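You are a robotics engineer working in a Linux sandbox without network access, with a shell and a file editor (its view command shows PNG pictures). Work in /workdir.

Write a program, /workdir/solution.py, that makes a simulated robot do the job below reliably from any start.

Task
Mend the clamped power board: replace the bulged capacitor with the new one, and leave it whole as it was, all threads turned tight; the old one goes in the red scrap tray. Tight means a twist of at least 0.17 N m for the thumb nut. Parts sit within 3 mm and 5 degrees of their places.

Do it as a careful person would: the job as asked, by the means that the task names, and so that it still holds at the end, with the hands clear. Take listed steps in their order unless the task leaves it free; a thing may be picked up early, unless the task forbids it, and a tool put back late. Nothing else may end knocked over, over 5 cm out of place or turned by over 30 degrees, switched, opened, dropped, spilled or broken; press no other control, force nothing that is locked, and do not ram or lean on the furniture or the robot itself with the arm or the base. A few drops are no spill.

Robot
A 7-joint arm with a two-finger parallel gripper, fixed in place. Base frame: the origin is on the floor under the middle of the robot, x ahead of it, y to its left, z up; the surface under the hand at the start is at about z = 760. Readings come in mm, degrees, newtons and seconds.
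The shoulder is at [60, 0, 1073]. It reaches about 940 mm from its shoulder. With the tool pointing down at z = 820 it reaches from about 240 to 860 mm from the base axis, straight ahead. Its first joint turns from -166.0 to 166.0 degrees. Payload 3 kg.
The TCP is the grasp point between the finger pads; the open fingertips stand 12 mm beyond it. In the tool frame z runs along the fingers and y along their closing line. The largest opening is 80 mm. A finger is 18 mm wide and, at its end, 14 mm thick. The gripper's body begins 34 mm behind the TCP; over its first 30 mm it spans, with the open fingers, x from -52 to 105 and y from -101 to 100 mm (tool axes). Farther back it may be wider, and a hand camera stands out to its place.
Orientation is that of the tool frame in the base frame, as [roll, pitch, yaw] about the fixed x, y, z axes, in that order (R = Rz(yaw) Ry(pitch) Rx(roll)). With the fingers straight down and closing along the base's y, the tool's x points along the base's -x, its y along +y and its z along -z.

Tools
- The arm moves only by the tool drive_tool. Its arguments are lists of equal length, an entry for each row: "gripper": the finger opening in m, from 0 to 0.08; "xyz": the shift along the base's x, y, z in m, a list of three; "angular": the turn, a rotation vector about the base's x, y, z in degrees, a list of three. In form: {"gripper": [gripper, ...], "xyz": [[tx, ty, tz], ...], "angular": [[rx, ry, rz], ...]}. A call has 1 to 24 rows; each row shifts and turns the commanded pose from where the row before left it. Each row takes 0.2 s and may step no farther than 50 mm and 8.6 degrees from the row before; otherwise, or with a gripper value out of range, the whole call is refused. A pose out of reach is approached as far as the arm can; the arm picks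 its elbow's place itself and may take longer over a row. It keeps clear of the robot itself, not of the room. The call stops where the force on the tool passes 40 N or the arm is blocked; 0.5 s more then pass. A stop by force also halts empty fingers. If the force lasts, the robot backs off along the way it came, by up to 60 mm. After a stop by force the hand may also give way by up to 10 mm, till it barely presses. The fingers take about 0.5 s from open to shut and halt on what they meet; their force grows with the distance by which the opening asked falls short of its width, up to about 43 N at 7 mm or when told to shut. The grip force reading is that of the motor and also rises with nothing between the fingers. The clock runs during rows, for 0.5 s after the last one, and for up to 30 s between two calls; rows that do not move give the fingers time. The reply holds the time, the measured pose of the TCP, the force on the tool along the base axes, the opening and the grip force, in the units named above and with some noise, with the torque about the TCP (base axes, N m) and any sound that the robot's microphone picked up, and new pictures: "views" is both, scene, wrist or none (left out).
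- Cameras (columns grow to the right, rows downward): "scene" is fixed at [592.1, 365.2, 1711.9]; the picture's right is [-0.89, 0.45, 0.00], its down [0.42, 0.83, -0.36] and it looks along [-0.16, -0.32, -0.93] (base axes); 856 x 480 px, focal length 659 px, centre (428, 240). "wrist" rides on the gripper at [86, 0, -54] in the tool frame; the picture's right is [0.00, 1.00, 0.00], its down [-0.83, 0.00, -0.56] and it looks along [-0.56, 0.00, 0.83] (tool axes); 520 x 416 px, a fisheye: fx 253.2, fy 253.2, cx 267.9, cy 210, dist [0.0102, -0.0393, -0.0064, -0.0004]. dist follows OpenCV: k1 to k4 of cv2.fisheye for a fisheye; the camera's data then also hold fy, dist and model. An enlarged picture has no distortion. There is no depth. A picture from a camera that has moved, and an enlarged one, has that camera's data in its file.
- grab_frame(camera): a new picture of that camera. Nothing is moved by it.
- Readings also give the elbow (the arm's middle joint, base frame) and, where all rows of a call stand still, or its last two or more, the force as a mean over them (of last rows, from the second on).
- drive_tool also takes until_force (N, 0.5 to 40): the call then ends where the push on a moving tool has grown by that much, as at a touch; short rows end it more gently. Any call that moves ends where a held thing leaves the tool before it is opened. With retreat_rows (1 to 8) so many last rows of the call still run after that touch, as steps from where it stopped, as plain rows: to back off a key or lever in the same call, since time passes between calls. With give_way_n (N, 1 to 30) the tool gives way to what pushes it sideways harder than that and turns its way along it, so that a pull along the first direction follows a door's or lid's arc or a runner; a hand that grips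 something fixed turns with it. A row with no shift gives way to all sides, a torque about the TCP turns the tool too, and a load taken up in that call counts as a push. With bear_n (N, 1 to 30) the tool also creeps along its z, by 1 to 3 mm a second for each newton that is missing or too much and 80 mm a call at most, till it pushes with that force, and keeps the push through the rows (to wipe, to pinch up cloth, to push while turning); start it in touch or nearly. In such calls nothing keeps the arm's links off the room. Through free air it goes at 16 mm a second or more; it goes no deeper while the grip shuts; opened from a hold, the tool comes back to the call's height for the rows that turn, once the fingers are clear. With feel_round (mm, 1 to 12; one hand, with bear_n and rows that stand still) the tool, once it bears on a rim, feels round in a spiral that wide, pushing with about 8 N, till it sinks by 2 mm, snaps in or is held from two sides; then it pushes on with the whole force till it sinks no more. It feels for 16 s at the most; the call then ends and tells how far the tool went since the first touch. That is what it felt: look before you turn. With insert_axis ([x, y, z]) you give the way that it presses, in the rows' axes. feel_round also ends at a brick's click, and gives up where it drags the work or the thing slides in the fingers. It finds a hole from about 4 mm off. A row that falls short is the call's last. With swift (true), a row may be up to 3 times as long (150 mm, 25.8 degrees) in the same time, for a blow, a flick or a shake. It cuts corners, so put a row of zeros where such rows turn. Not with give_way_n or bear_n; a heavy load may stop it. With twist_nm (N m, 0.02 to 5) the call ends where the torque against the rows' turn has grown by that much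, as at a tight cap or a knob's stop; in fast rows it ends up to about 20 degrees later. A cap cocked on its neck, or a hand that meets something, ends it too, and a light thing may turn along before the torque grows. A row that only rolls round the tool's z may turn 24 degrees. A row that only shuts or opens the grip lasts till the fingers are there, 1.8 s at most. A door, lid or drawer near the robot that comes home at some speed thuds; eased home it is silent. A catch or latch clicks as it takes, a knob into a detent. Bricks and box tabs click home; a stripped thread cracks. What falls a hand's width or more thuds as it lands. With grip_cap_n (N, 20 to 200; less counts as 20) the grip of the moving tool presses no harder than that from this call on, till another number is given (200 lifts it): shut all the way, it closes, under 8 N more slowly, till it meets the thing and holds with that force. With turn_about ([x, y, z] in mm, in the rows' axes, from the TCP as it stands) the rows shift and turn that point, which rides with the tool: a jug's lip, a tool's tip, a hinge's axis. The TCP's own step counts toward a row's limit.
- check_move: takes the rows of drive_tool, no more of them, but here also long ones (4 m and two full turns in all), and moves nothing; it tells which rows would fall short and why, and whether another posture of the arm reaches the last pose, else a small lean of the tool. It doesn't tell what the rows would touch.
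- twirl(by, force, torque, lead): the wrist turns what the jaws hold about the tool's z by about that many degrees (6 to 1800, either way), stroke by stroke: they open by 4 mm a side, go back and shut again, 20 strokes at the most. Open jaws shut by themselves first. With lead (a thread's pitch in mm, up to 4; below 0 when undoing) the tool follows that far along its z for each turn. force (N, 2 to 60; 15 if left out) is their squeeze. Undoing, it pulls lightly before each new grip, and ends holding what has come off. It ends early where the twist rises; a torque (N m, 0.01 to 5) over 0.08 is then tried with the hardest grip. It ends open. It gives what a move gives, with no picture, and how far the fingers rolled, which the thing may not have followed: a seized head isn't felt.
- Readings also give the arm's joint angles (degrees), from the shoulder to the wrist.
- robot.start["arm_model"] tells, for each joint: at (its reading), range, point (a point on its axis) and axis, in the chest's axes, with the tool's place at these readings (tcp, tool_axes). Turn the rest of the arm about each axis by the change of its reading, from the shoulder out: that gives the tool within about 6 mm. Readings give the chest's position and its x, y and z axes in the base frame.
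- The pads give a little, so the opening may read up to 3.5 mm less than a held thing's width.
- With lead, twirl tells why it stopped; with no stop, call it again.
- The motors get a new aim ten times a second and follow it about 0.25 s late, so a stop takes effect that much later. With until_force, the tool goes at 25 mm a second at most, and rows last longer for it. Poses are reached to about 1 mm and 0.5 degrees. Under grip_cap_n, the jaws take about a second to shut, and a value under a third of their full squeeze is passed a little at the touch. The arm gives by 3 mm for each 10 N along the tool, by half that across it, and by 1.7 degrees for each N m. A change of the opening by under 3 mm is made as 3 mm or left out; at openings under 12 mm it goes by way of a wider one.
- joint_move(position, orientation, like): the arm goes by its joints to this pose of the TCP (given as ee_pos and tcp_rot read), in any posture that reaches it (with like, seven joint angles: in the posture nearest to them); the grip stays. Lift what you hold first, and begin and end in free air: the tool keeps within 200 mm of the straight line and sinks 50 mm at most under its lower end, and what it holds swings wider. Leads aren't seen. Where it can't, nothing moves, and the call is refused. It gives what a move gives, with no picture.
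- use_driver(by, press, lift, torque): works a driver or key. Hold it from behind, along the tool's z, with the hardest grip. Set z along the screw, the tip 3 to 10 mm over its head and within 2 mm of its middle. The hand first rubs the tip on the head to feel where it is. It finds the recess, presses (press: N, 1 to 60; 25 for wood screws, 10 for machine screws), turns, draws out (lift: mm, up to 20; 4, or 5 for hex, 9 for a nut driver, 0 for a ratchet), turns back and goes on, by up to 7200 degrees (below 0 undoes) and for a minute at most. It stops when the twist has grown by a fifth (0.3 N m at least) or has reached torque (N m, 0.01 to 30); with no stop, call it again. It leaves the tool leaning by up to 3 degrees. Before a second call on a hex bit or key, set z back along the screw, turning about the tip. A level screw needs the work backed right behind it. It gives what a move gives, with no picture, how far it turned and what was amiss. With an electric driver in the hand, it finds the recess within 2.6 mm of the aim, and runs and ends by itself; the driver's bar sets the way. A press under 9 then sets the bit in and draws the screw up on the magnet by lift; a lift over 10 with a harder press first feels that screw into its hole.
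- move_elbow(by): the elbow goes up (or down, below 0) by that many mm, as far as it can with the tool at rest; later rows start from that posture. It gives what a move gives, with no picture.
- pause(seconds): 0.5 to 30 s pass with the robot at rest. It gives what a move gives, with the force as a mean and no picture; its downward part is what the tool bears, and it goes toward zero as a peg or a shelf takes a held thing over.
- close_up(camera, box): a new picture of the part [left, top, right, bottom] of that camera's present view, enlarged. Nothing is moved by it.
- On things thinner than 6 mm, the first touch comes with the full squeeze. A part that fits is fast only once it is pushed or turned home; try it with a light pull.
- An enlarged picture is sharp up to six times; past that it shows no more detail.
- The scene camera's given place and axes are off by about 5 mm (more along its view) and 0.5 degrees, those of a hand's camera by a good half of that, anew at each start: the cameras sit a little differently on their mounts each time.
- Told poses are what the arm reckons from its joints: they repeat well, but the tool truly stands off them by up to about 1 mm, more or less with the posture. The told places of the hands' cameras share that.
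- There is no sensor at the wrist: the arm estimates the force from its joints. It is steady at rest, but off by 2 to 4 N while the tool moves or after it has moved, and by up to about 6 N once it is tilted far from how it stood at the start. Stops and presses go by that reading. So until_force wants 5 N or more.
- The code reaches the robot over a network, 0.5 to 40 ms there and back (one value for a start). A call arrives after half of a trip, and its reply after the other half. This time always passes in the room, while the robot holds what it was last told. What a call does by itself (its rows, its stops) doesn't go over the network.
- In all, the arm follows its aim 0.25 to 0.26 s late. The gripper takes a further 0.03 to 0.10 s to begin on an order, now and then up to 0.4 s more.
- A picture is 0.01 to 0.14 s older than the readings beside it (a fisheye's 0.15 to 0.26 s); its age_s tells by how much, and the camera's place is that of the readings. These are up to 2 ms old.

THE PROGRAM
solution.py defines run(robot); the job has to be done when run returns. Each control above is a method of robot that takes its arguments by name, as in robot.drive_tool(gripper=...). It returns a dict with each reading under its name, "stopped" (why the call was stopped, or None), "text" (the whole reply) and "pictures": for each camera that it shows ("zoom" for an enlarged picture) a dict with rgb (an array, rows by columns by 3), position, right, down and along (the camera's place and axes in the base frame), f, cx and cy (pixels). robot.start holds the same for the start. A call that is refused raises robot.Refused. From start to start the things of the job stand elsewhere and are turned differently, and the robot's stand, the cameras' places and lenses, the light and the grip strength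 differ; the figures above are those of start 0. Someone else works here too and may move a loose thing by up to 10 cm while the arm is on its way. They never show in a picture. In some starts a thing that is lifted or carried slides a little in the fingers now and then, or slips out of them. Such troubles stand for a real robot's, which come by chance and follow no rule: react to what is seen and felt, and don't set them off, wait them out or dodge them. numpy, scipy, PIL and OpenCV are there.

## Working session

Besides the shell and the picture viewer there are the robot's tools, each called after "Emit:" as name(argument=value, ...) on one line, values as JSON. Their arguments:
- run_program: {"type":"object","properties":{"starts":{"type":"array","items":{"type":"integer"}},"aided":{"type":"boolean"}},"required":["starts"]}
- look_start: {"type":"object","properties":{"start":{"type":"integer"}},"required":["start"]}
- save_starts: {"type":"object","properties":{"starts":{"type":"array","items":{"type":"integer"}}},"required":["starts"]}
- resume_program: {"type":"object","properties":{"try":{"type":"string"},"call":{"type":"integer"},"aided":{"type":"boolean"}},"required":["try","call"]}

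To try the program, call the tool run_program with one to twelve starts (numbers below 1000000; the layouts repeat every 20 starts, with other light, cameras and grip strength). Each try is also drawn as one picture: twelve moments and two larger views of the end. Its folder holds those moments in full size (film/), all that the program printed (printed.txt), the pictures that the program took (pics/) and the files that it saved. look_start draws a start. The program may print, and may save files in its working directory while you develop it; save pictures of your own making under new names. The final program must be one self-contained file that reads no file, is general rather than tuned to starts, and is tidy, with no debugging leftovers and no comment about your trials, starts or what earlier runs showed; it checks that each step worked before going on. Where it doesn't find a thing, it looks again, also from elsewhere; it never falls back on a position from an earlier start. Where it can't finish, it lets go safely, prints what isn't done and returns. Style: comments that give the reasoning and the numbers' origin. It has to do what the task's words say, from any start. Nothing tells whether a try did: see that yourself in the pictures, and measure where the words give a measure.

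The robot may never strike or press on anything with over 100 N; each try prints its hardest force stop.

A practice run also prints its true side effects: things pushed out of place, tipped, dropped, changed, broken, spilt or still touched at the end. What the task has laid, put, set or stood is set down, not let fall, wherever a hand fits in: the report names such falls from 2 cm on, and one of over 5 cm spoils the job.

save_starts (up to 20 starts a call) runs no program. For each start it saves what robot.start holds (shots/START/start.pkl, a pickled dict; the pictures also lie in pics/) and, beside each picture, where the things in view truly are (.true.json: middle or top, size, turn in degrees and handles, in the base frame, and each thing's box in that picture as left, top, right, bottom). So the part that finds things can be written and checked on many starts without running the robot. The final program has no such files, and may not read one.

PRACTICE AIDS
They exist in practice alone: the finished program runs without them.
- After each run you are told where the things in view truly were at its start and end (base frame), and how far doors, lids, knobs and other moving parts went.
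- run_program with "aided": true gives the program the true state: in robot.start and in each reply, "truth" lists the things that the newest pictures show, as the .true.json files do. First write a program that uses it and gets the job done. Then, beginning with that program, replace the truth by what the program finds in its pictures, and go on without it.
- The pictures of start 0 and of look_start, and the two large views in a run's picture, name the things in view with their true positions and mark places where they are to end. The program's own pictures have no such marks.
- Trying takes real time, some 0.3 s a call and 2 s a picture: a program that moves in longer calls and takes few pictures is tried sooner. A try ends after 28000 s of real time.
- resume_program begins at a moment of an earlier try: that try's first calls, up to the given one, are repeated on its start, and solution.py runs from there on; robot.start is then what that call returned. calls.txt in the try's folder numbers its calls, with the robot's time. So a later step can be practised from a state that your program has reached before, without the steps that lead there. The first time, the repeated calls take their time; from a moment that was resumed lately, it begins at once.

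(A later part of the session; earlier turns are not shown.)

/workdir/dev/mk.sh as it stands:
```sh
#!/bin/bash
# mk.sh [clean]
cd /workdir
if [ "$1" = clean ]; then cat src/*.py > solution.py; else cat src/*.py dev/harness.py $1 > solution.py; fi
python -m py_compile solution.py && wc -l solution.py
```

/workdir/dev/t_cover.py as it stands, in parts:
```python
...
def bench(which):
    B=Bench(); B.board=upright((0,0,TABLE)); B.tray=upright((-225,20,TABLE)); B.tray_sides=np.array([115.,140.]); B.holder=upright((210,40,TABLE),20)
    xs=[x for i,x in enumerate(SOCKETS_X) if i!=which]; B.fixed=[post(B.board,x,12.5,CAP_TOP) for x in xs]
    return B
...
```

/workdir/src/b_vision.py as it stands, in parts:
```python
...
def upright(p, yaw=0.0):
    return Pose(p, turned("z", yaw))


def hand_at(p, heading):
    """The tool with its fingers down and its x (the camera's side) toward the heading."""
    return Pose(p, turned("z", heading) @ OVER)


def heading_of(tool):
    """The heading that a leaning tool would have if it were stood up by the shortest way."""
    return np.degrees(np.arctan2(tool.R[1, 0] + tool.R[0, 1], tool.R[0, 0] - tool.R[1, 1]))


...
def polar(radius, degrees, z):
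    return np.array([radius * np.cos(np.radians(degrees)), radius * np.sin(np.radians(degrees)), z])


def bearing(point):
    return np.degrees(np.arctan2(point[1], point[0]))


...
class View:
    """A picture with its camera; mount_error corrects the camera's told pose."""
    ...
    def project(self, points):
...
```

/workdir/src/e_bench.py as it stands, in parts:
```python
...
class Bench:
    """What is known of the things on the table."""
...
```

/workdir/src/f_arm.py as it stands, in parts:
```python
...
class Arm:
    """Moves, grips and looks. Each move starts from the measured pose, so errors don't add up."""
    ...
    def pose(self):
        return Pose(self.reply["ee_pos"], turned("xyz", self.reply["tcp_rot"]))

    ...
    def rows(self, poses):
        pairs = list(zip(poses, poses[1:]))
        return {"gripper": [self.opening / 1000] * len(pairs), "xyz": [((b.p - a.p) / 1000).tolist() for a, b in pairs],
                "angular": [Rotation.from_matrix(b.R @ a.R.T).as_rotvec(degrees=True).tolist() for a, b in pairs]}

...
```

Emit:
run_program(starts=[17], aided=true)

```text
start 17: the program ran to its end; ended at 1 s after 27 calls; force stops 0; side effects: none; picture: runs/044_start17/film.png
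truly, at the start (base frame, mm): hold-down bar middle [220.0, 560.0, 830.0], turned 0.0 degrees; new capacitor middle [414.0, 483.0, 785.0], turned 5.0 degrees; thumb nut middle [126.0, 560.0, 841.0], turned 0.0 degrees; thumb nut middle [314.0, 560.0, 841.0], turned 0.0 degrees; bulged capacitor middle [220.0, 560.0, 806.0], turned 0.0 degrees; scrap top [-5.0, 580.0, 764.0], turned 0.0 degrees; red scrap tray middle [-5.0, 580.0, 775.0], turned 0.0 degrees
truly, at the end (base frame, mm): hold-down bar middle [220.0, 560.0, 830.0], turned 0.0 degrees; new capacitor middle [414.0, 483.0, 785.0], turned 5.0 degrees; thumb nut middle [126.0, 560.0, 841.0], turned 0.0 degrees; thumb nut middle [314.0, 560.0, 841.0], turned 0.0 degrees; bulged capacitor middle [220.0, 560.0, 806.0], turned 0.0 degrees; scrap top [-5.0, 580.0, 764.0], turned 0.0 degrees; red scrap tray middle [-5.0, 580.0, 775.0], turned 0.0 degrees
; another posture of the arm reaches th
30 60 1350 row 2, 3, 4, 5 (row 2: the arm would meet the robot's body; short by 343.0 mm and 0.0 degrees; another posture of the arm reaches th
30 60 1450 row 2, 3, 4, 5 (row 2: the arm would meet the robot's body; short by 390.0 mm and 0.0 degrees; another posture of the arm reaches th
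30 130 1250 row 2, 3, 4, 5 (row 2: the arm would meet the robot's body; short by 241.0 mm and 0.0 degrees; another posture of the arm reaches th
30 130 1350 row 2, 3, 4, 5 (row 2: the arm would meet the robot's body; short by 278.0 mm and 0.0 degrees; another posture of the arm reaches th
30 130 1450 row 2, 3, 4, 5 (row 2: the arm would meet the robot's body; short by 327.0 mm and 0.0 degrees; another posture of the arm reaches th
30 200 1250 row 2, 3, 4, 5 (row 2: the arm would meet the robot's body; short by 172.0 mm and 0.0 degrees; another posture of the arm reaches th
30 200 1350 row 2, 3, 4, 5 (row 2: the arm would meet the robot's body; short by 213.0 mm and 0.0 degrees; another posture of the arm reaches th
30 200 1450 row 2, 3, 4, 5 (row 2: the arm would meet the robot's body; short by 262.0 mm and 0.0 degrees; another posture of the arm reaches th
45 60 1250 row 1, 2, 3, 4, 5 (row 1: the arm would meet the robot's body; short by 220.0 mm and 30.0 degrees; another posture of the arm reache
45 60 1350 row 1, 2, 3, 4, 5 (row 1: the arm would meet the robot's body; short by 220.0 mm and 30.0 degrees; another posture of the arm reache
45 60 1450 row 1, 2, 3, 4, 5 (row 1: the arm would meet the robot's body; short by 220.0 mm and 30.0 degrees; another posture of the arm reache
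45 130 1250 row 1, 2, 3, 4, 5 (row 1: the arm would meet the robot's body; short by 220.0 mm and 30.0 degrees; another posture of the arm reache
45 130 1350 row 1, 2, 3, 4, 5 (row 1: the arm would meet the robot's body; short by 220.0 mm and 30.0 degrees; another posture of the arm reache
45 130 1450 row 1, 2, 3, 4, 5 (row 1: the arm would meet the robot's body; short by 220.0 mm and 30.0 degrees; another posture of the arm reache
45 200 1250 row 1, 2, 3, 4, 5 (row 1: the arm would meet the robot's body; short by 220.0 mm and 30.0 degrees; another posture of the arm reache
45 200 1350 row 1, 2, 3, 4, 5 (row 1: the arm would meet the robot's body; short by 220.0 mm and 30.0 degrees; another posture of the arm reache
45 200 1450 row 1, 2, 3, 4, 5 (row 1: the arm would meet the robot's body; short by 220.0 mm and 30.0 degrees; another posture of the arm reache
```

```bash
cd /workdir && cat > dev/t.py <<'EOF'
exec(open('/workdir/dev/v.py').read())
d=pickle.load(open('/workdir/shots/1/start.pkl','rb')); v=View(d['pictures']['scene'])
for z in range(740,1600,140): print(z,v.project(np.array([-150,182,z]))*700/856)
EOF
python dev/t.py; cat > dev/x_exp.py <<'EOF'

def run(robot):
    a = Arm(robot); m = robot.start["arm_model"]; _st['job'] = type('J', (), dict(bench=Bench())); board = _st['job'].bench.board = upright((220, 560, 760), 0)
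    b0 = bearing(a.pose.p - a.first_axis); h0 = heading_of(a.pose); r0 = np.hypot(*(a.pose.p - a.first_axis)[:2]); z0 = a.pose.p[2]
    def at(r, b, z): return hand_at(a.first_axis + polar(r, b, z), h0 + b - b0)
    import re
    for r, z in product((380, 430, 520, 620), (900, 1000, 1114, 1250, 1400)):
        P = [at(r, b0, z)] + [at(r, b0 - k, z) for k in (10, 20, 30, 45, 60)]
        t = robot.check_move(**a.rows([a.pose, *P]))['text']
        print(r, z, re.sub('would fall short: |; another posture.*|the arm would meet the robot.s ', '', t)[:90].replace('\n', ' '))
EOF
dev/mk.sh dev/x_exp.py
```

```text
740 [449.16 124.62]
880 [458.94  98.34]
1020 [470.86  66.3 ]
1160 [485.7  26.4]
1300 [504.7  -24.68]
1440 [529.88 -92.4 ]
1580 [ 564.86 -186.45]
1673 solution.py
```

Emit:
run_program(starts=[17], aided=true)

```text
start 17: the program ran to its end; ended at 1 s after 20 calls; force stops 0; side effects: none; picture: runs/045_start17/film.png
truly, at the start (base frame, mm): hold-down bar middle [220.0, 560.0, 830.0], turned 0.0 degrees; new capacitor middle [414.0, 483.0, 785.0], turned 5.0 degrees; thumb nut middle [126.0, 560.0, 841.0], turned 0.0 degrees; thumb nut middle [314.0, 560.0, 841.0], turned 0.0 degrees; bulged capacitor middle [220.0, 560.0, 806.0], turned 0.0 degrees; scrap top [-5.0, 580.0, 764.0], turned 0.0 degrees; red scrap tray middle [-5.0, 580.0, 775.0], turned 0.0 degrees
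truly, at the end (base frame, mm): hold-down bar middle [220.0, 560.0, 830.0], turned 0.0 degrees; new capacitor middle [414.0, 483.0, 785.0], turned 5.0 degrees; thumb nut middle [126.0, 560.0, 841.0], turned 0.0 degrees; thumb nut middle [314.0, 560.0, 841.0], turned 0.0 degrees; bulged capacitor middle [220.0, 560.0, 806.0], turned 0.0 degrees; scrap top [-5.0, 580.0, 764.0], turned 0.0 degrees; red scrap tray middle [-5.0, 580.0, 775.0], turned 0.0 degrees
380 900 row 1, 3, 4, 5, 6 (row 1: body; short by 30.0 mm and 0.0 degrees
380 1000 row 1, 3, 4, 5, 6 (row 1: body; short by 25.0 mm and 0.0 degrees
380 1114 row 1, 3, 4, 5, 6 (row 1: body; short by 12.0 mm and 0.0 degrees
380 1250 row 1, 2, 3, 4, 5, 6 (row 1: body; short by 33.0 mm and 0.0 degrees
380 1400 row 1, 2, 3, 4, 5, 6 (row 1: body; short by 180.0 mm and 0.0 degrees
430 900 row 3, 4, 5, 6 (row 3: body; short by 50.0 mm and 7.0 degrees
430 1000 row 3, 4, 5, 6 (row 3: body; short by 62.0 mm and 8.0 degrees
430 1114 row 3, 4, 5, 6 (row 3: body; short by 62.0 mm and 8.0 degrees
430 1250 row 1, 3, 4, 5, 6 (row 1: body; short by 21.0 mm and 0.0 degrees
430 1400 row 1, 2, 3, 4, 5, 6 (row 1: body; short by 171.0 mm and 0.0 degrees
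520 900 row 4, 5, 6 (row 4: body; short by 45.0 mm and 5.0 degrees
520 1000 row 4, 5, 6 (row 4: body; short by 55.0 mm and 6.0 degrees
520 1114 row 4, 5, 6 (row 4: body; short by 82.0 mm and 9.0 degrees
520 1250 row 3, 4, 5, 6 (row 3: body; short by 81.0 mm and 9.0 degrees
520 1400 row 1, 2, 3, 4, 5, 6 (row 1: body; short by 137.0 mm and 0.0 degrees
620 900 row 3, 4, 5, 6 (row 3: body; short by 96.0 mm and 9.0 degrees
620 1000 row 2, 3, 4, 5, 6 (row 2: body; short by 11.0 mm and 1.0 degrees
620 1114 row 2, 3, 4, 5, 6 (row 2: body; short by 56.0 mm and 5.0 degrees
620 1250 row 1, 2, 3, 4, 5, 6 (row 1: body; short by 23.0 mm and 0.0 degrees
620 1400 row 1, 2, 3, 4, 5, 6 (row 1: body; short by 122.0 mm and 0.0 degrees; no clear posture rea
```

Emit:
save_starts(starts=[77,97,117,137,157,177,197,217,237,257,277,297,317,337,61,81,121,141,161,181])

```text
shots/77: start.pkl, pics/000_scene.true.json, pics/000_wrist.true.json
shots/97: start.pkl, pics/000_scene.true.json, pics/000_wrist.true.json
shots/117: start.pkl, pics/000_scene.true.json, pics/000_wrist.true.json
shots/137: start.pkl, pics/000_scene.true.json, pics/000_wrist.true.json
shots/157: start.pkl, pics/000_scene.true.json, pics/000_wrist.true.json
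shots/177: start.pkl, pics/000_scene.true.json, pics/000_wrist.true.json
shots/197: start.pkl, pics/000_scene.true.json, pics/000_wrist.true.json
shots/217: start.pkl, pics/000_scene.true.json, pics/000_wrist.true.json
shots/237: start.pkl, pics/000_scene.true.json, pics/000_wrist.true.json
shots/257: start.pkl, pics/000_scene.true.json, pics/000_wrist.true.json
shots/277: start.pkl, pics/000_scene.true.json, pics/000_wrist.true.json
shots/297: start.pkl, pics/000_scene.true.json, pics/000_wrist.true.json
shots/317: start.pkl, pics/000_scene.true.json, pics/000_wrist.true.json
shots/337: start.pkl, pics/000_scene.true.json, pics/000_wrist.true.json
shots/61: start.pkl, pics/000_scene.true.json, pics/000_wrist.true.json
shots/81: start.pkl, pics/000_scene.true.json, pics/000_wrist.true.json
shots/121: start.pkl, pics/000_scene.true.json, pics/000_wrist.true.json
shots/141: start.pkl, pics/000_scene.true.json, pics/000_wrist.true.json
shots/161: start.pkl, pics/000_scene.true.json, pics/000_wrist.true.json
shots/181: start.pkl, pics/000_scene.true.json, pics/000_wrist.true.json
```

```bash
cd /workdir && cat > dev/t.py <<'EOF'
exec(open('/workdir/dev/v.py').read())
for s in [77, 97, 117, 137, 157, 177, 197, 217, 237, 257, 277, 297, 317, 337, 61, 81, 121, 141, 161, 181]:
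    d=pickle.load(open('/workdir/shots/%d/start.pkl'%s,'rb')); print(s,np.round(d['ee_pos']).astype(int).tolist(),'b %.0f'%bearing(np.array(d['ee_pos'])-(60,0,0)),np.round(d['joint angles'][:3]).astype(int).tolist())
EOF
python dev/t.py
```

```text
77 [72, 451, 1059] b 88 [67, -17, 20]
97 [-219, 515, 1121] b 118 [126, 5, -8]
117 [325, 456, 1079] b 60 [58, -4, 2]
137 [406, 184, 1065] b 28 [25, -27, 2]
157 [280, 484, 1133] b 66 [65, -5, 0]
177 [11, 470, 1065] b 96 [50, -17, 44]
197 [269, 388, 1042] b 62 [61, -16, 1]
217 [-138, 465, 1121] b 113 [78, -11, 32]
237 [470, 241, 1127] b 30 [29, -14, 2]
257 [137, 355, 1098] b 78 [76, -34, 1]
277 [490, 235, 1109] b 29 [28, -12, 0]
297 [420, 246, 1102] b 34 [33, -21, 1]
317 [416, 199, 1140] b 29 [28, -27, 1]
337 [220, 318, 1039] b 63 [63, -32, 0]
61 [339, 446, 1091] b 58 [58, -5, 0]
81 [430, 130, 1093] b 19 [16, -29, 3]
121 [-33, 476, 1098] b 101 [53, -17, 45]
141 [368, 316, 1083] b 46 [44, -19, 2]
161 [238, 449, 1078] b 68 [68, -11, 0]
181 [-44, 484, 1109] b 102 [41, -20, 56]
```

```bash
cd /workdir && ls && wc -l src/*.py && cat dev/mk.sh && cat src/a_head.py
```

```text
__pycache__
dev
pics
runs
shots
solution.py
src
src_old_018
start0
   43 src/a_head.py
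  255 src/b_vision.py
   90 src/c_shapes.py
  115 src/d_find.py
  225 src/e_bench.py
  142 src/f_arm.py
  390 src/g_worker.py
  291 src/h_job.py
 1551 total
#!/bin/bash
# mk.sh [clean]
cd /workdir
if [ "$1" = clean ]; then cat src/*.py > solution.py; else cat src/*.py dev/harness.py $1 > solution.py; fi
python -m py_compile solution.py && wc -l solution.py
"""Mends the clamped power board.

The two thumb nuts are undone, the hold-down bar is lifted off, the bulged capacitor goes into
the red tray, the new one is pressed into its socket, and bar and nuts go back on.

The scene camera only tells roughly where the board is. All else is measured with the hand's
camera, by fitting the parts' outlines to its pictures. Its mount is calibrated on the nuts first.
Each part is looked at before it is taken and after it is put down. One that has slipped or has
been moved is searched for, picked up as it lies, and set right before it is used.

Lengths are in mm, angles in degrees, forces in N. The board's frame has its origin on the table
under the middle of the bar, x along the bar and y toward the board's tall parts. A part's frame
has its origin in the middle of its top face, and z pointing out of that face.
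"""

from collections import namedtuple
from itertools import product

import cv2
import numpy as np
from scipy.optimize import least_squares
from scipy.spatial.transform import Rotation

TABLE = 760.0           # the height of the work surface, as given with the robot
TIP = 12.0              # the fingertips stand this far beyond the TCP

# The sizes of the parts and their heights over the table, measured in close-up pictures.
STUD_X = 94.0           # the studs stand this far to each side of the board's origin
SOCKETS_X = (-52.0, 0.0, 52.0)
PCB_TOP, CAP_TOP, BAR_TOP, STUD_TOP, NUT_TOP = 30.0, 66.0, 74.0, 83.0, 88.0
NUT_HEIGHT, BAR_HEIGHT, CAP_HEIGHT, PIN_LENGTH = 14.0, 8.0, 36.0, 5.0
NUT_WIDTH, BAR_WIDTH, CAP_WIDTH, BAR_LENGTH = 24.0, 13.0, 25.0, 212.0
THREAD_LENGTH = 6.0     # a loose nut sits on its stud this far above its tight place
HOLDER_TOP, CAP_TOP_IN_HOLDER = 16.0, 46.0
TRAY_FLOOR, TRAY_RIM = 4.0, 30.0

# What else stands on and round the board, measured likewise: x from, to; y from, to; top.
FIXTURES = [(-128, 128, -51, 121, PCB_TOP),                             # the board in its frame
            (-126, -115, -26, 94, 34), (115, 126, -26, 94, 34),         # clamps
            (-60, -20, 82, 100, 55), (60, 79, 56, 103, 55),             # heat sinks
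            (-98, -73, 68, 92, 44), (-3, 41, 56, 95, 55),               # transformers
            (94, 103, 52, 99, 40), (45, 76, -37, -30, 38),              # small capacitors, connector
            (-290, 70, 165, 330, 250)]                                  # the parts cabinet
```

```bash
cd /workdir && cat src/f_arm.py
```

```text
# ---------------------------------------------------------------- the arm

class Arm:
    """Moves, grips and looks. Each move starts from the measured pose, so errors don't add up."""

    def __init__(self, robot):
        self.robot, self.reply = robot, robot.start
        model = robot.start["arm_model"]
        self.first_axis, self.mid_roll = np.array(model["point"][0]), np.mean(model["range"][-1])
        self.opening = min(80.0, robot.start["width"])
        self.held = None
        self.still = True
        self.lens = View(robot.start["pictures"]["wrist"])
        self.mount = self.pose.inverse() * self.lens.told
        self.mount_error = np.zeros(6)

    @property
    def pose(self):
        return Pose(self.reply["ee_pos"], turned("xyz", self.reply["tcp_rot"]))

    def turn_to(self, goal):
        """The turn about the vertical that leads to goal, and how far the last joint is from the
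        middle of its range there. That joint takes up the turn against the arm's swing, and as
        its range is under a full turn, only one way round will do."""
        now = self.pose
        swing = wrap(bearing(goal.p - self.first_axis) - bearing(now.p - self.first_axis))
        unturned = self.reply["joint angles"][-1] + swing - self.mid_roll
        roll = wrap(unturned - heading_of(goal) + heading_of(now))
        return unturned - roll, abs(roll)

    def strain(self, goal):
        """A cost for coming near the last joint's ends (164 degrees from the middle), or for a
        wrist (210 mm up the tool) that is close to the robot's body or far out."""
        roll, radius = self.turn_to(goal)[1], np.hypot(*goal((0, 0, -210))[:2])
        return 0.005 * roll + 0.25 * max(0, roll - 120) + 0.1 * max(0, 380 - radius, radius - 750)

    def path(self, start, goal, step):
        """Poses along a straight line, no more than step mm or a quarter as many degrees apart."""
        turn = self.turn_to(goal)[0]
        lean = Rotation.from_matrix(turned("z", -turn) @ goal.R @ start.R.T).as_rotvec(degrees=True)
        n = int(max(np.linalg.norm(goal.p - start.p), 4 * (abs(turn) + np.linalg.norm(lean))) / step) + 1
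        return [Pose(start.p + t * (goal.p - start.p),
                     turned("z", t * turn) @ Rotation.from_rotvec(t * lean, degrees=True).as_matrix() @ start.R)
                for t in np.linspace(0, 1, n + 1)]

    def rows(self, poses):
        pairs = list(zip(poses, poses[1:]))
        return {"gripper": [self.opening / 1000] * len(pairs), "xyz": [((b.p - a.p) / 1000).tolist() for a, b in pairs],
                "angular": [Rotation.from_matrix(b.R @ a.R.T).as_rotvec(degrees=True).tolist() for a, b in pairs]}

    def reaches(self, poses):
        return "every row is in reach" in self.robot.check_move(**self.rows([self.pose, *poses]))["text"]

    def note(self, reply):
        self.reply, part = reply, self.held
        # The pads give, so the opening reads up to 3.5 mm less than the held width.
        if part and (reply["width"] < part.hold.width - 5 or "left the tool" in (reply["stopped"] or "")):
            part.pose, part.lost, self.held, self.still = self.pose * part.in_hand, True, None, False
            raise Trouble(f"the {part.name} slipped out of the fingers")

    def drive(self, poses, rest=0, **options):
        """Runs the rows from pose to pose, then rest rows of standing still. True if a touch ended it."""
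        self.still = len(poses) == 1 or rest >= 3
        poses = poses + poses[-1:] * rest
        for first in range(0, len(poses) - 1, 24):
            self.note(self.robot.drive_tool(**self.rows(poses[first:first + 25]), views="none", **options))
            if self.reply["stopped"]:
                self.still = False
                if "until_force" in options:
                    return True
                raise Trouble(f"the arm was stopped ({self.reply['stopped']})")
        return False

    def go(self, goal, step=32.0, rest=0):
        self.drive(self.path(self.pose, goal, step), rest)
        if np.linalg.norm(self.pose.p - goal.p) > 6:
            raise Trouble("a pose was out of reach")

    def settle(self, goal):
        """Goes to goal and trims away what friction in the joints leaves over."""
        for _ in range(3):
            self.go(goal, 20.0, rest=3)
            miss = goal.inverse()(self.pose.p)
            if np.hypot(*miss[:2]) < 0.4 and goal.gap_to(self.pose)[1] < 0.4:
                break

    def shift(self, by, step=10.0, **options):
        """A straight move that leaves the rest of the aim as it is."""
        return self.drive([Pose(p) for p in np.linspace(0 * by, by, int(np.linalg.norm(by) / step) + 2)], **options)

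    def feel_to(self, point, past=0.0, force=6.0, way=-UP):
        """Goes along way until it bears on something, or to past mm beyond point.
        Gives how far short of point it ended."""
        short = (point - self.pose.p) @ way
        for _ in range(3):
            before = self.reply["wrist_force"] @ way
            touched = self.shift(way * (short + past), 4.0 if short > 40 else 2.0, until_force=force)
            short = (point - self.pose.p) @ way
            # The force is an estimate that jumps in motion; a true touch at the wrong place holds.
            if not touched or short < 1.5 or before - self.reply["wrist_force"] @ way > 0.6 * force:
                break
        return short

    def grip(self, opening, **options):
        self.opening = opening
        self.drive([Pose()], rest=2, **options)

    def unwind(self, goal):
        """Goes to goal by the joints, into the posture with the elbow on top."""
        toward = bearing(goal.p - self.first_axis)
        roll = self.mid_roll + wrap(toward - heading_of(goal) + 180 - self.mid_roll)
        self.still = False
        self.note(self.robot.joint_move(position=goal.p.tolist(), like=[toward, -10, 0, 135, 0, 55, roll],
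                                        orientation=Rotation.from_matrix(goal.R).as_euler("xyz", degrees=True).tolist()))

    def twirl(self, **options):
        """Gives why it stopped and how far the fingers rolled."""
        self.still = False
        self.note(self.robot.twirl(**options))
        return self.reply["stopped"] or "", abs(self.reply.get("fingers rolled", 0.0))

    def steady(self):
        # A picture is a quarter second old, and the arm needs about a second to come to rest.
        if not self.still:
            self.drive([Pose()], rest=2)

    def look(self):
        self.steady()
        return View(self.robot.grab_frame(camera="wrist")["pictures"]["wrist"], self.mount_error)

    def look_at(self, point, radius):
        """A close-up of a ball of this radius round point."""
        self.steady()
        self.lens.camera = (self.pose * self.mount).nudged(self.mount_error)
        size = np.array(self.lens.rgb.shape[1::-1])
        # Past sixfold there is no more detail.
        half = np.clip(radius * self.lens.focal[0] / np.linalg.norm(point - self.lens.camera.p), size[0] / 12, 200)
        middle = np.clip(self.lens.project(point), half, size - half)
        box = [int(v) for v in (*(middle - half), *(middle + half))]
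        return View(self.robot.close_up(camera="wrist", box=box)["pictures"]["zoom"], self.mount_error)
```

```bash
cd /workdir && cat src/g_worker.py
```

```text
# ---------------------------------------------------------------- handling the parts

class Worker:
    """Finds, takes and sets down the parts, wherever and however they lie."""

    CROSSING = 100.0    # with its lowest point this far over the table, the hand clears the nuts
    HIGH = 265.0        # and at this height the cabinet
    PLAY = 9.0          # the fingers open this much wider than what they take

    def __init__(self, robot):
        self.robot, self.arm, self.bench = robot, Arm(robot), Bench()
        self.overviews = []

    # ------------------------------------------------------------ getting about

    def way_to(self, goal):
        """The ends of a free way across, to be reached by going straight up and left straight down."""
        arm, part = self.arm, self.arm.held
        points = np.vstack([hand_points(arm.opening)] + ([part.in_hand(part.points)] if part else []))
        solids = self.bench.solids(part)
        for floor in (self.CROSSING, self.HIGH):
            ends = [p.shifted(UP * max(0, TABLE + floor - p(points)[:, 2].min())) for p in (arm.pose, goal)]
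            across = arm.path(*ends, 32.0)
            if self.bench.gaps(np.array([p(points) for p in across[1:]]), solids).min() > 5:
                down = self.bench.gaps(np.array([p(HAND) for p in arm.path(ends[1], goal, 15.0)]), solids)
                return ends if down.min() > 1.5 and arm.reaches([*across[::3], ends[1], goal]) else None
        return None

    def travel(self, choices):
        """Goes to the cheapest goal that can be reached. A choice is (cost, goal, ...); gives the one taken."""
        arm, refused = self.arm, []
        for choice in sorted(choices, key=lambda c: c[0] + arm.strain(c[1])):
            goal = choice[1]
            if len(refused) > 40 or any(np.all(np.less(goal.gap_to(other), (30, 12))) for other in refused):
                continue
            way = self.way_to(goal)
            if way is None:
                refused.append(goal)
                continue
            if way[0].p[2] > arm.pose.p[2] + 2:
                arm.shift(way[0].p - arm.pose.p, 25.0)
            arm.go(way[1])
            if way[1].p[2] > goal.p[2] + 2 and arm.feel_to(goal.p, force=10.0) > 4:
                raise Trouble("the hand met something on its way down")
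            return choice
        raise Trouble("the hand can't get there")

    def view_from(self, point, heading, swing=180, height=55.0):
        """Brings the camera to point's side toward heading, or up to swing degrees from that."""
        z = max(point[2] + height, TABLE + self.CROSSING + TIP)
        self.travel([(0.04 * (abs(turn) + np.hypot(x, y) + up),
                      hand_at([*point[:2], z + up], heading + turn) * Pose((-x, y, 0)))
                     for turn, x, y, up in product(range(-swing, swing + 1, 30), (0, 45, 90), (0, -60, 60), (0, 50))])

    def overview(self, x=0.0):
        """From here the hand's camera takes in the board and 400 mm of table to each side."""
        board = self.bench.board
        self.view_from(board((x, -15, 0)), board.yaw - 90, swing=30, height=self.HIGH + 15)
        return self.arm.look()

    def remember(self, x=0.0):
        """Keeps an overview, to tell later what has changed. The tray and the holder are loose too."""
        self.arm.opening = 20.0
        view = self.overview(x)
        self.overviews.append((self.arm.pose, view))
        self.find_vessels(view)
        return view

    def find_vessels(self, view):
        bench = self.bench
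        tray = find_reddish(view, bench.board.p, 0.7 * TRAY_RIM, (115, 140))
        holder = find_reddish(view, bench.board.p, HOLDER_TOP, (60, 66))
        bench.tray, bench.tray_sides = tray or (bench.tray, bench.tray_sides)
        bench.holder = holder[0] if holder else bench.holder

    # ------------------------------------------------------------ finding a part

    def measure(self, shape, guess, slack, reach, radius=22.0, under=6.0):
        """Fits shape to a close-up round guess, from which it may be up to reach mm away."""
        view = self.arm.look_at(guess((0, 0, -under)), radius + reach / 2)
        return Fit([view], shape, best_shift(view, shape, guess, reach)[0], slack)

    def picture_of(self, part, pose, margin):
        return self.arm.look_at(pose(part.middle), part.height / 2 + margin) if part.round else self.arm.look()

    def face(self, part, pose):
        """Looks from the table's front; at the bar, from its side."""
        front = self.bench.board.yaw - 90
        heading = front if part.round else front + wrap(2 * (pose.yaw - 90 - front)) / 2
        self.view_from(pose(part.middle), heading, height=55.0 if part.round else 75.0)

    def is_still_at(self, part, pose):
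        """The part's pose if it lies about as expected."""
        self.face(part, pose)
        view = self.picture_of(part, pose, 24.0)
        starts = (pose, best_shift(view, part.shape, pose, 12)[0])
        fit = best_of(part.fit([view], start, 3, 2, 1, 3) for start in starts)
        return fit.pose if fit.share > 0.65 else None

    def recognise(self, part, place):
        """The part's pose if it lies near place in any way. Clutter can pass for it from one side,
        so it has to show from others too; that also tells a capacitor's top from its foot."""
        arm, middle = self.arm, place(part.middle)
        self.face(part, place)
        views, starts = [self.picture_of(part, place, 45.0)], []
        sight = middle - views[0].camera.p
        for R, level in product(part.attitudes(place.yaw), range(0, 46 if part.round else 76, 15)):
            guess = part.laid(R, np.array([*middle[:2], TABLE + level]))
            guess = guess.shifted([*sight[:2] * (guess(part.middle) - middle)[2] / sight[2], 0])
            if self.gap_round(part, guess) < 25:
                starts.append(best_shift(views[0], part.shape, guess, 35))
        starts = [pose for pose, _ in sorted(starts, key=lambda start: -start[1]) if self.gap_round(part, pose) < 14][:30]
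        fits = [part.fit(views, pose, 4, 8, 10, 10) for pose in starts]
        fits = sorted((fit for fit in fits if self.could_be(part, fit.pose)), key=lambda fit: -fit.share)[:6]
        if not fits or fits[0].share < 0.45:
            return None
        heading = heading_of(arm.pose)
        for turn in (110, -110):
            try:
                self.view_from(fits[0].pose(part.middle), heading + turn, swing=60)
            except Trouble:
                continue
            views.append(self.picture_of(part, fits[0].pose, 30.0))
        starts = [fit.pose for fit in fits] + [part.overturned(fit.pose) for fit in fits if not part.two_faced]
        fits = [part.fit(views, pose, 3, 4, 6, 6, reaches=(28, 20, 14, 10, 7, 5, 3, 3, 2)) for pose in starts]
        fit = best_of(part.shaken(views, fit) for fit in sorted(fits, key=lambda fit: -fit.share)[:4])
        # Clutter gets up to half of an outline right, a part itself two thirds and more.
        return fit.pose if fit.share > 0.57 and self.could_be(part, fit.pose) else None

    def gap_round(self, part, pose):
        """How far the part would be from the nearest thing that it could rest on."""
        return self.bench.gaps(pose(part.points), self.bench.solids(part)).min()

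    def could_be(self, part, pose):
        """Not if that would be in mid-air, or inside the table, the board or something else that is known."""
        bench = self.bench
        free = bench.gaps(pose(part.middle), bench.solids(part)) > -1 or pose.gap_to(part.home)[0] < 10
        return free and pose(part.points)[:, 2].min() > TABLE - 4 and self.gap_round(part, pose) < 14

    def places_to_search(self, part):
        """Under where it was last, then wherever the table differs from how it looked before."""
        board = self.bench.board
        level = upright((0, 0, 0), part.pose.yaw).R
        spot = part.pose(part.middle)
        yield part.laid(level, np.array([*spot[:2], TABLE + PCB_TOP * self.bench.over_board(part)]))
        footprint = ring(7, (0,), 8) if part.round else grid(np.linspace(-100, 100, 30), (-2, 2))
        for tool, before in (self.overviews[-1], *self.overviews[2::-1]):
            self.arm.opening = 20.0
            self.travel([(0, tool)])
            self.arm.settle(tool)
            view = self.arm.look()
            self.find_vessels(view)
            changes = find_changes(before, view, board, footprint, (0,) if part.round else range(0, 180, 3))
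            # What falls, rolls or is pushed aside mostly stays near.
            changes = sorted(changes, key=lambda change: np.linalg.norm((change[1].p - spot)[:2]) / 400 - change[0])
            yield from (part.laid(pose.R, pose.p - UP * 10) for _, pose in changes)

    def find(self, part):
        self.arm.opening = 60.0
        pose = None if part.lost else self.is_still_at(part, part.pose)
        if pose is None:
            part.lost, tried = True, []
            for place in self.places_to_search(part):
                if any(np.all(np.less(place.gap_to(other), (15, 8 if not part.round else 999))) for other in tried):
                    continue
                tried.append(place)
                self.arm.opening = 60.0
                try:
                    pose = self.recognise(part, place)
                except Trouble:
                    continue
                if pose:
                    break
            else:
                raise Trouble(f"the {part.name} isn't to be found")
        part.pose, part.lost = part.named_anew(part.on_top(pose)), False
        if part is self.bench.new and part.pose.tilt < 45:
            self.find_stripe(part)

    def find_stripe(self, cap):
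        """Goes round an upright capacitor until its stripe shows."""
        for side in (-90, 0, 180, 90, -135, -45, 45, 135):
            self.view_from(cap.pose.p, cap.pose.yaw + side, swing=30)
            view = self.picture_of(cap, cap.pose, 8.0)
            near = bearing(cap.pose.inverse()(view.camera.p))
            fits = [Fit([view], keyed_cap_shape, cap.pose * upright((0, 0, 0), near + 90 + spin), (1, 1, 0.5, 0.5, 0.5, 5))
                    for spin in range(-40, 41, 5)]
            fit = max(fits, key=lambda f: f.shares.get("stripe", 0) + f.share)
            # A glint has edges too, but only the stripe is grey all across: far greener than the blue sleeve.
            stripe, beside = (np.median(view.colours(fit.pose(np.array(
                [polar(12.43, a - 90, z) for a in angles for z in range(-25, -4, 3)])))[0][:, 1])
                for angles in (range(-14, 15, 4), (-34, -29, -24, 24, 29, 34)))
            if fit.shares.get("stripe", 0) > 0.6 and stripe > 1.25 * beside:
                cap.pose = fit.pose
                return
        raise Trouble("the capacitor's stripe isn't to be seen")

    # ------------------------------------------------------------ taking and setting down

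    def refit(self, part, guess, slack, others):
        """Measures a part that lies in or just under the fingers. If it doesn't show clearly at
        guess, the fit is begun again from the other poses."""
        shape = keyed_cap_shape if part is self.bench.new and part.hold.use == "fitting" else part.shape
        views = [self.picture_of(part, guess, 16.0)]
        fit = Fit(views, shape, guess, slack)
        if fit.share < 0.75:
            fit = best_of([fit] + [Fit(views, shape, pose, slack) for pose in others])
        if not part.round:
            # The wide picture places the bar roughly, close-ups of its two holes finely.
            views += [self.arm.look_at(fit.pose((x, 0, 0)), 16.0) for x in (-STUD_X, STUD_X)]
            fit.pose = Fit(views, shape, fit.pose, slack).pose
        return best_of([fit])

    def take(self, part):
        """Takes the part in the fitting hold if there is room for that, else as best it can."""
        arm, bench = self.arm, self.bench
        solids, choices = bench.solids(part), []
        bonus = {"fitting": 20, "raising": 12 * (part is bench.new), "moving": 0}
        wishes = [(hold.cost - bonus[hold.use] + 8 * (play < self.PLAY), hold, play)
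                  for hold, play in product(part.holds(part.pose), (self.PLAY, 4.0))]
        for cost, hold, play in sorted(wishes, key=lambda wish: wish[0]):
            tool = part.pose * hold.tool
            room = bench.room(tool, hold.width + play, solids) if len(choices) < 80 else -np.inf
            if room > 0:
                choices.append((cost - room, tool * Pose((0, 0, -32)), hold, play))
        if not choices:
            raise Trouble(f"there is no room for the fingers at the {part.name}")
        arm.opening = 40.0
        _, _, part.hold, play = self.travel(choices)
        arm.opening = part.hold.width + play
        if not part.mounted:
            # A last look from close by, as it may have been moved while the hand was on its way.
            around = [part.pose.shifted(by) for by in grid((-3, -1.5, 0, 1.5, 3), (-3, -1.5, 0, 1.5, 3))]
            fit = self.refit(part, part.pose, part.slack(part.pose, 2, 0.5, 0.3, 1), around)
            if fit.share < part.least_share:
                raise Trouble(f"the {part.name} isn't where it was a moment ago")
            part.pose = part.on_top(fit.pose)
        part.mounted = False
        tool = part.pose * part.hold.tool
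        arm.settle(tool * Pose((0, 0, -28)))
        if arm.feel_to(tool.p, force=8.0, way=tool.R[:, 2]) > 3:
            raise Trouble(f"the fingers landed on something at the {part.name}")
        self.lift(part)

    def lift(self, part):
        """Shuts the fingers on the part, checks its width, and draws it out of its place."""
        arm = self.arm
        # Pins bear what it takes to press them home, but needn't bear the full grip.
        arm.grip(0.0, grip_cap_n=200 if part.two_faced or part.hold.width == part.width else 20)
        # A bar that was propped up on an edge may turn its wider side to the pads.
        if not part.hold.width - 4 < arm.reply["width"] < max(part.hold.width, part.width) + 2:
            arm.grip(part.hold.width + self.PLAY)
            raise Trouble(f"the fingers missed the {part.name}")
        # Shutting centres it between the pads.
        part.in_hand = arm.pose.inverse() * part.pose
        part.in_hand.p[1] -= part.in_hand(part.middle)[1]
        arm.held = part
        # A capacitor leaves its socket at some 13 N; what takes much more is caught.
        if arm.shift(UP * 22, 3.0, until_force=30):
            self.release(part)
            raise Trouble(f"the {part.name} is stuck")

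    def release(self, part):
        arm = self.arm
        part.pose, arm.held = arm.pose * part.in_hand, None
        arm.grip(part.hold.width + 3)
        arm.grip(part.hold.width + self.PLAY)
        arm.shift(-30 * arm.pose.R[:, 2])

    def check_hold(self, part):
        """Measures how the part sits in the fingers now. It may have slid or tipped between the pads."""
        arm = self.arm
        arm.steady()
        slid = [(arm.pose * Pose((x, 0, 0), turned("y", pitch)) * part.in_hand).shifted(-UP * sunk)
                for sunk, x, pitch in product(np.arange(-1.5, 13, 1.5), (0, -3, 3), (0, -5, 5))]
        fit = self.refit(part, arm.pose * part.in_hand, (3, 3, 3, 2, 2, 2) if part.round else (3, 1, 3, 0.5, 2, 0.5), slid)
        if fit.share < part.least_share:
            raise Trouble(f"the {part.name} doesn't show in the fingers as it should")
        part.in_hand = arm.pose.inverse() * fit.pose
        # Past this the hand would have to lean into its neighbours.
        if part.in_hand.gap_to(part.hold.tool.inverse())[1] > 8:
            raise Trouble(f"the {part.name} has tipped too far in the fingers")

    def seats_for(self, part, poses, over):
        """Choices for bringing the held part over one of these poses."""
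        solids, choices = self.bench.solids(part), []
        for cost, pose in poses:
            tool = pose * part.in_hand.inverse()
            room = self.bench.room(tool.shifted(UP * 2), part.hold.width + self.PLAY, solids)
            if room > 0:
                choices.append((cost - room, over(tool), pose))
        return choices

    def lower_into(self, part, seat, depth, force=5.0):
        """Lowers the held part into a fit that is depth mm deep. The fits have about 1.2 mm of
        play each way, so if it rests on the rim, it is tried again a little to each side."""
        arm = self.arm
        self.check_hold(part)
        for offset in ((0, 0), (0, 0), (1, 0), (-1, 0), (0, 1), (0, -1), (1, 1), (-1, -1)):
            arm.go((seat * part.in_hand.inverse()).shifted(UP * (depth + 12)), 15.0)
            self.check_hold(part)
            tool = seat * Pose((*offset, 0)) * part.in_hand.inverse()
            arm.settle(tool.shifted(UP * (depth + 3)))
            # The arm gives by up to 0.4 mm for each newton.
            if arm.feel_to(tool.p, past=1 + 0.5 * force, force=force) < min(2.5, 0.6 * depth):
                return
            arm.shift(UP * 8, 4.0)
        raise Trouble(f"the {part.name} doesn't go in")

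    def spots_for(self, part):
        """Poses on the bare table where the part could lie as it lay before, each with a cost."""
        bench, R = self.bench, levelled(part.pose.R)
        free, solids = bench.free_space(part), bench.solids(part)
        places = bench.board(grid(np.arange(-300, 381, 20), np.arange(-120, 161, 5)))
        raising = [h for h in part.holds(Pose(R=R)) if h.use == "raising" and part is bench.new]
        for heading in range(0, 360, 45):
            turn = wrap(bench.board.yaw + heading - heading_of(Pose(R=R) * part.in_hand.inverse()))
            shape = part.laid(turned("z", turn) @ R, np.zeros(3))
            space = free(places[:, None] + shape(part.points)).min(axis=1)
            costs = 0.02 * np.linalg.norm(places - part.pose(part.middle), axis=1) - 0.3 * np.minimum(space, 36)
            ranking = costs + 0.1 * np.maximum(0, 380 - np.hypot(*places.T[:2]))
            for i in [i for i in np.argsort(ranking) if space[i] > 15][:120:4]:
                pose, cost = shape.shifted(places[i]), costs[i] + 0.01 * abs(turn)
                if raising:
                    # It is to be taken again from there, with the hand leaning.
                    tool = pose * min(raising, key=lambda h: h.cost).tool
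                    cost += 2 * self.arm.strain(tool) - bench.room(tool, part.width + self.PLAY, solids)
                if cost < np.inf:
                    yield cost, pose

    def set_down(self, part, poses):
        """Sets the held part down at the best of these poses."""
        arm = self.arm
        pose = self.travel(self.seats_for(part, poses, lambda tool: tool.shifted(UP * 20)))[2]
        # It may have slid down in the fingers by a centimetre.
        if arm.feel_to((pose * part.in_hand.inverse()).p, past=8.0) > 14:
            self.bench.fixed.append(part.solid(pose))
            raise Trouble(f"the {part.name} landed on something")
        self.release(part)

    def park(self, part):
        """Gets the held part out of the hand: the new capacitor upright in its holder if the hold
        allows that, anything else on the table."""
        bench = self.bench
        if part is bench.new:
            top = bench.holder.p + UP * CAP_TOP_IN_HOLDER
            # The camera sees past the capacitor to the holder only while the hand stands back.
            choices = self.seats_for(part, [(0, upright(top, yaw)) for yaw in range(0, 360, 15)],
                                     lambda tool: (tool * Pose((0, 0, -60))).shifted(UP * 25))
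            if choices:
                seat = self.travel(choices)[2]
                recess = self.measure(recess_shape, upright(bench.holder.p + UP * HOLDER_TOP), (2, 2, 1, 0, 0, 0), 15)
                if recess.share > 0.4:
                    top = recess.pose.p + UP * (CAP_TOP_IN_HOLDER - HOLDER_TOP)
                    self.lower_into(part, Pose(top, seat.R), HOLDER_TOP + CAP_HEIGHT + PIN_LENGTH - CAP_TOP_IN_HOLDER)
                    self.release(part)
                    return
        self.set_down(part, self.spots_for(part))

    def tip_over(self, part):
        """A nut or bar on its edge, or a capacitor on its head, is tipped over if it stands on the
        table with room round it. Pushed from the side it would only slide, so the fingertips press
        on the last 4 mm of its top and draw that over its foot. Gives whether that was done."""
        arm, bench, corners = self.arm, self.bench, part.pose(part.points)
        if part.pose.tilt < (45 if part.two_faced else 135) or corners[:, 2].min() > TABLE + 3:
            return False
        free, solids, middle = bench.free_space(part), bench.solids(part), part.pose(part.middle)
        tall, thick = (part.width, part.height) if part.two_faced else (part.height, part.width)
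        choices = []
        for way in (bearing(part.pose.R[:, 2]) + np.array([0, 180]) if part.two_faced else range(0, 360, 45)):
            foot = upright([*middle[:2], TABLE], way) * Pose((thick / 2, 0, 0))
            # Each of the parts falls at 30 to 35 degrees. A fingertip's edge is 9 mm from the tool's axis.
            swing = [foot(turned("y", angle) @ (-4, 0, tall) + (9, 0, TIP)) for angle in range(0, 43, 6)]
            space = min(free(corners + polar(reach, way, 0)).min() for reach in (-tall, tall + 5))
            for heading in (way, way + 180):
                room = min(bench.room(hand_at(point, heading), 0.0, solids) for point in swing[::7])
                if room > 0 and space > 5:
                    choices.append((-room - 0.2 * min(space, 40), hand_at(swing[0] + UP * 8, heading), swing))
        if choices:
            arm.opening = 0.0
            _, over, swing = self.travel(choices)
            arm.settle(over)
            if arm.feel_to(swing[0], past=4.0, force=5.0) < 3:
                # 2 mm past the touch, the arm presses with about 7 N.
                arm.drive([Pose(swing[0] + UP * 2), *map(Pose, swing)], rest=1)
            arm.shift(UP * 30)
            part.lost = True
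        return bool(choices)
```

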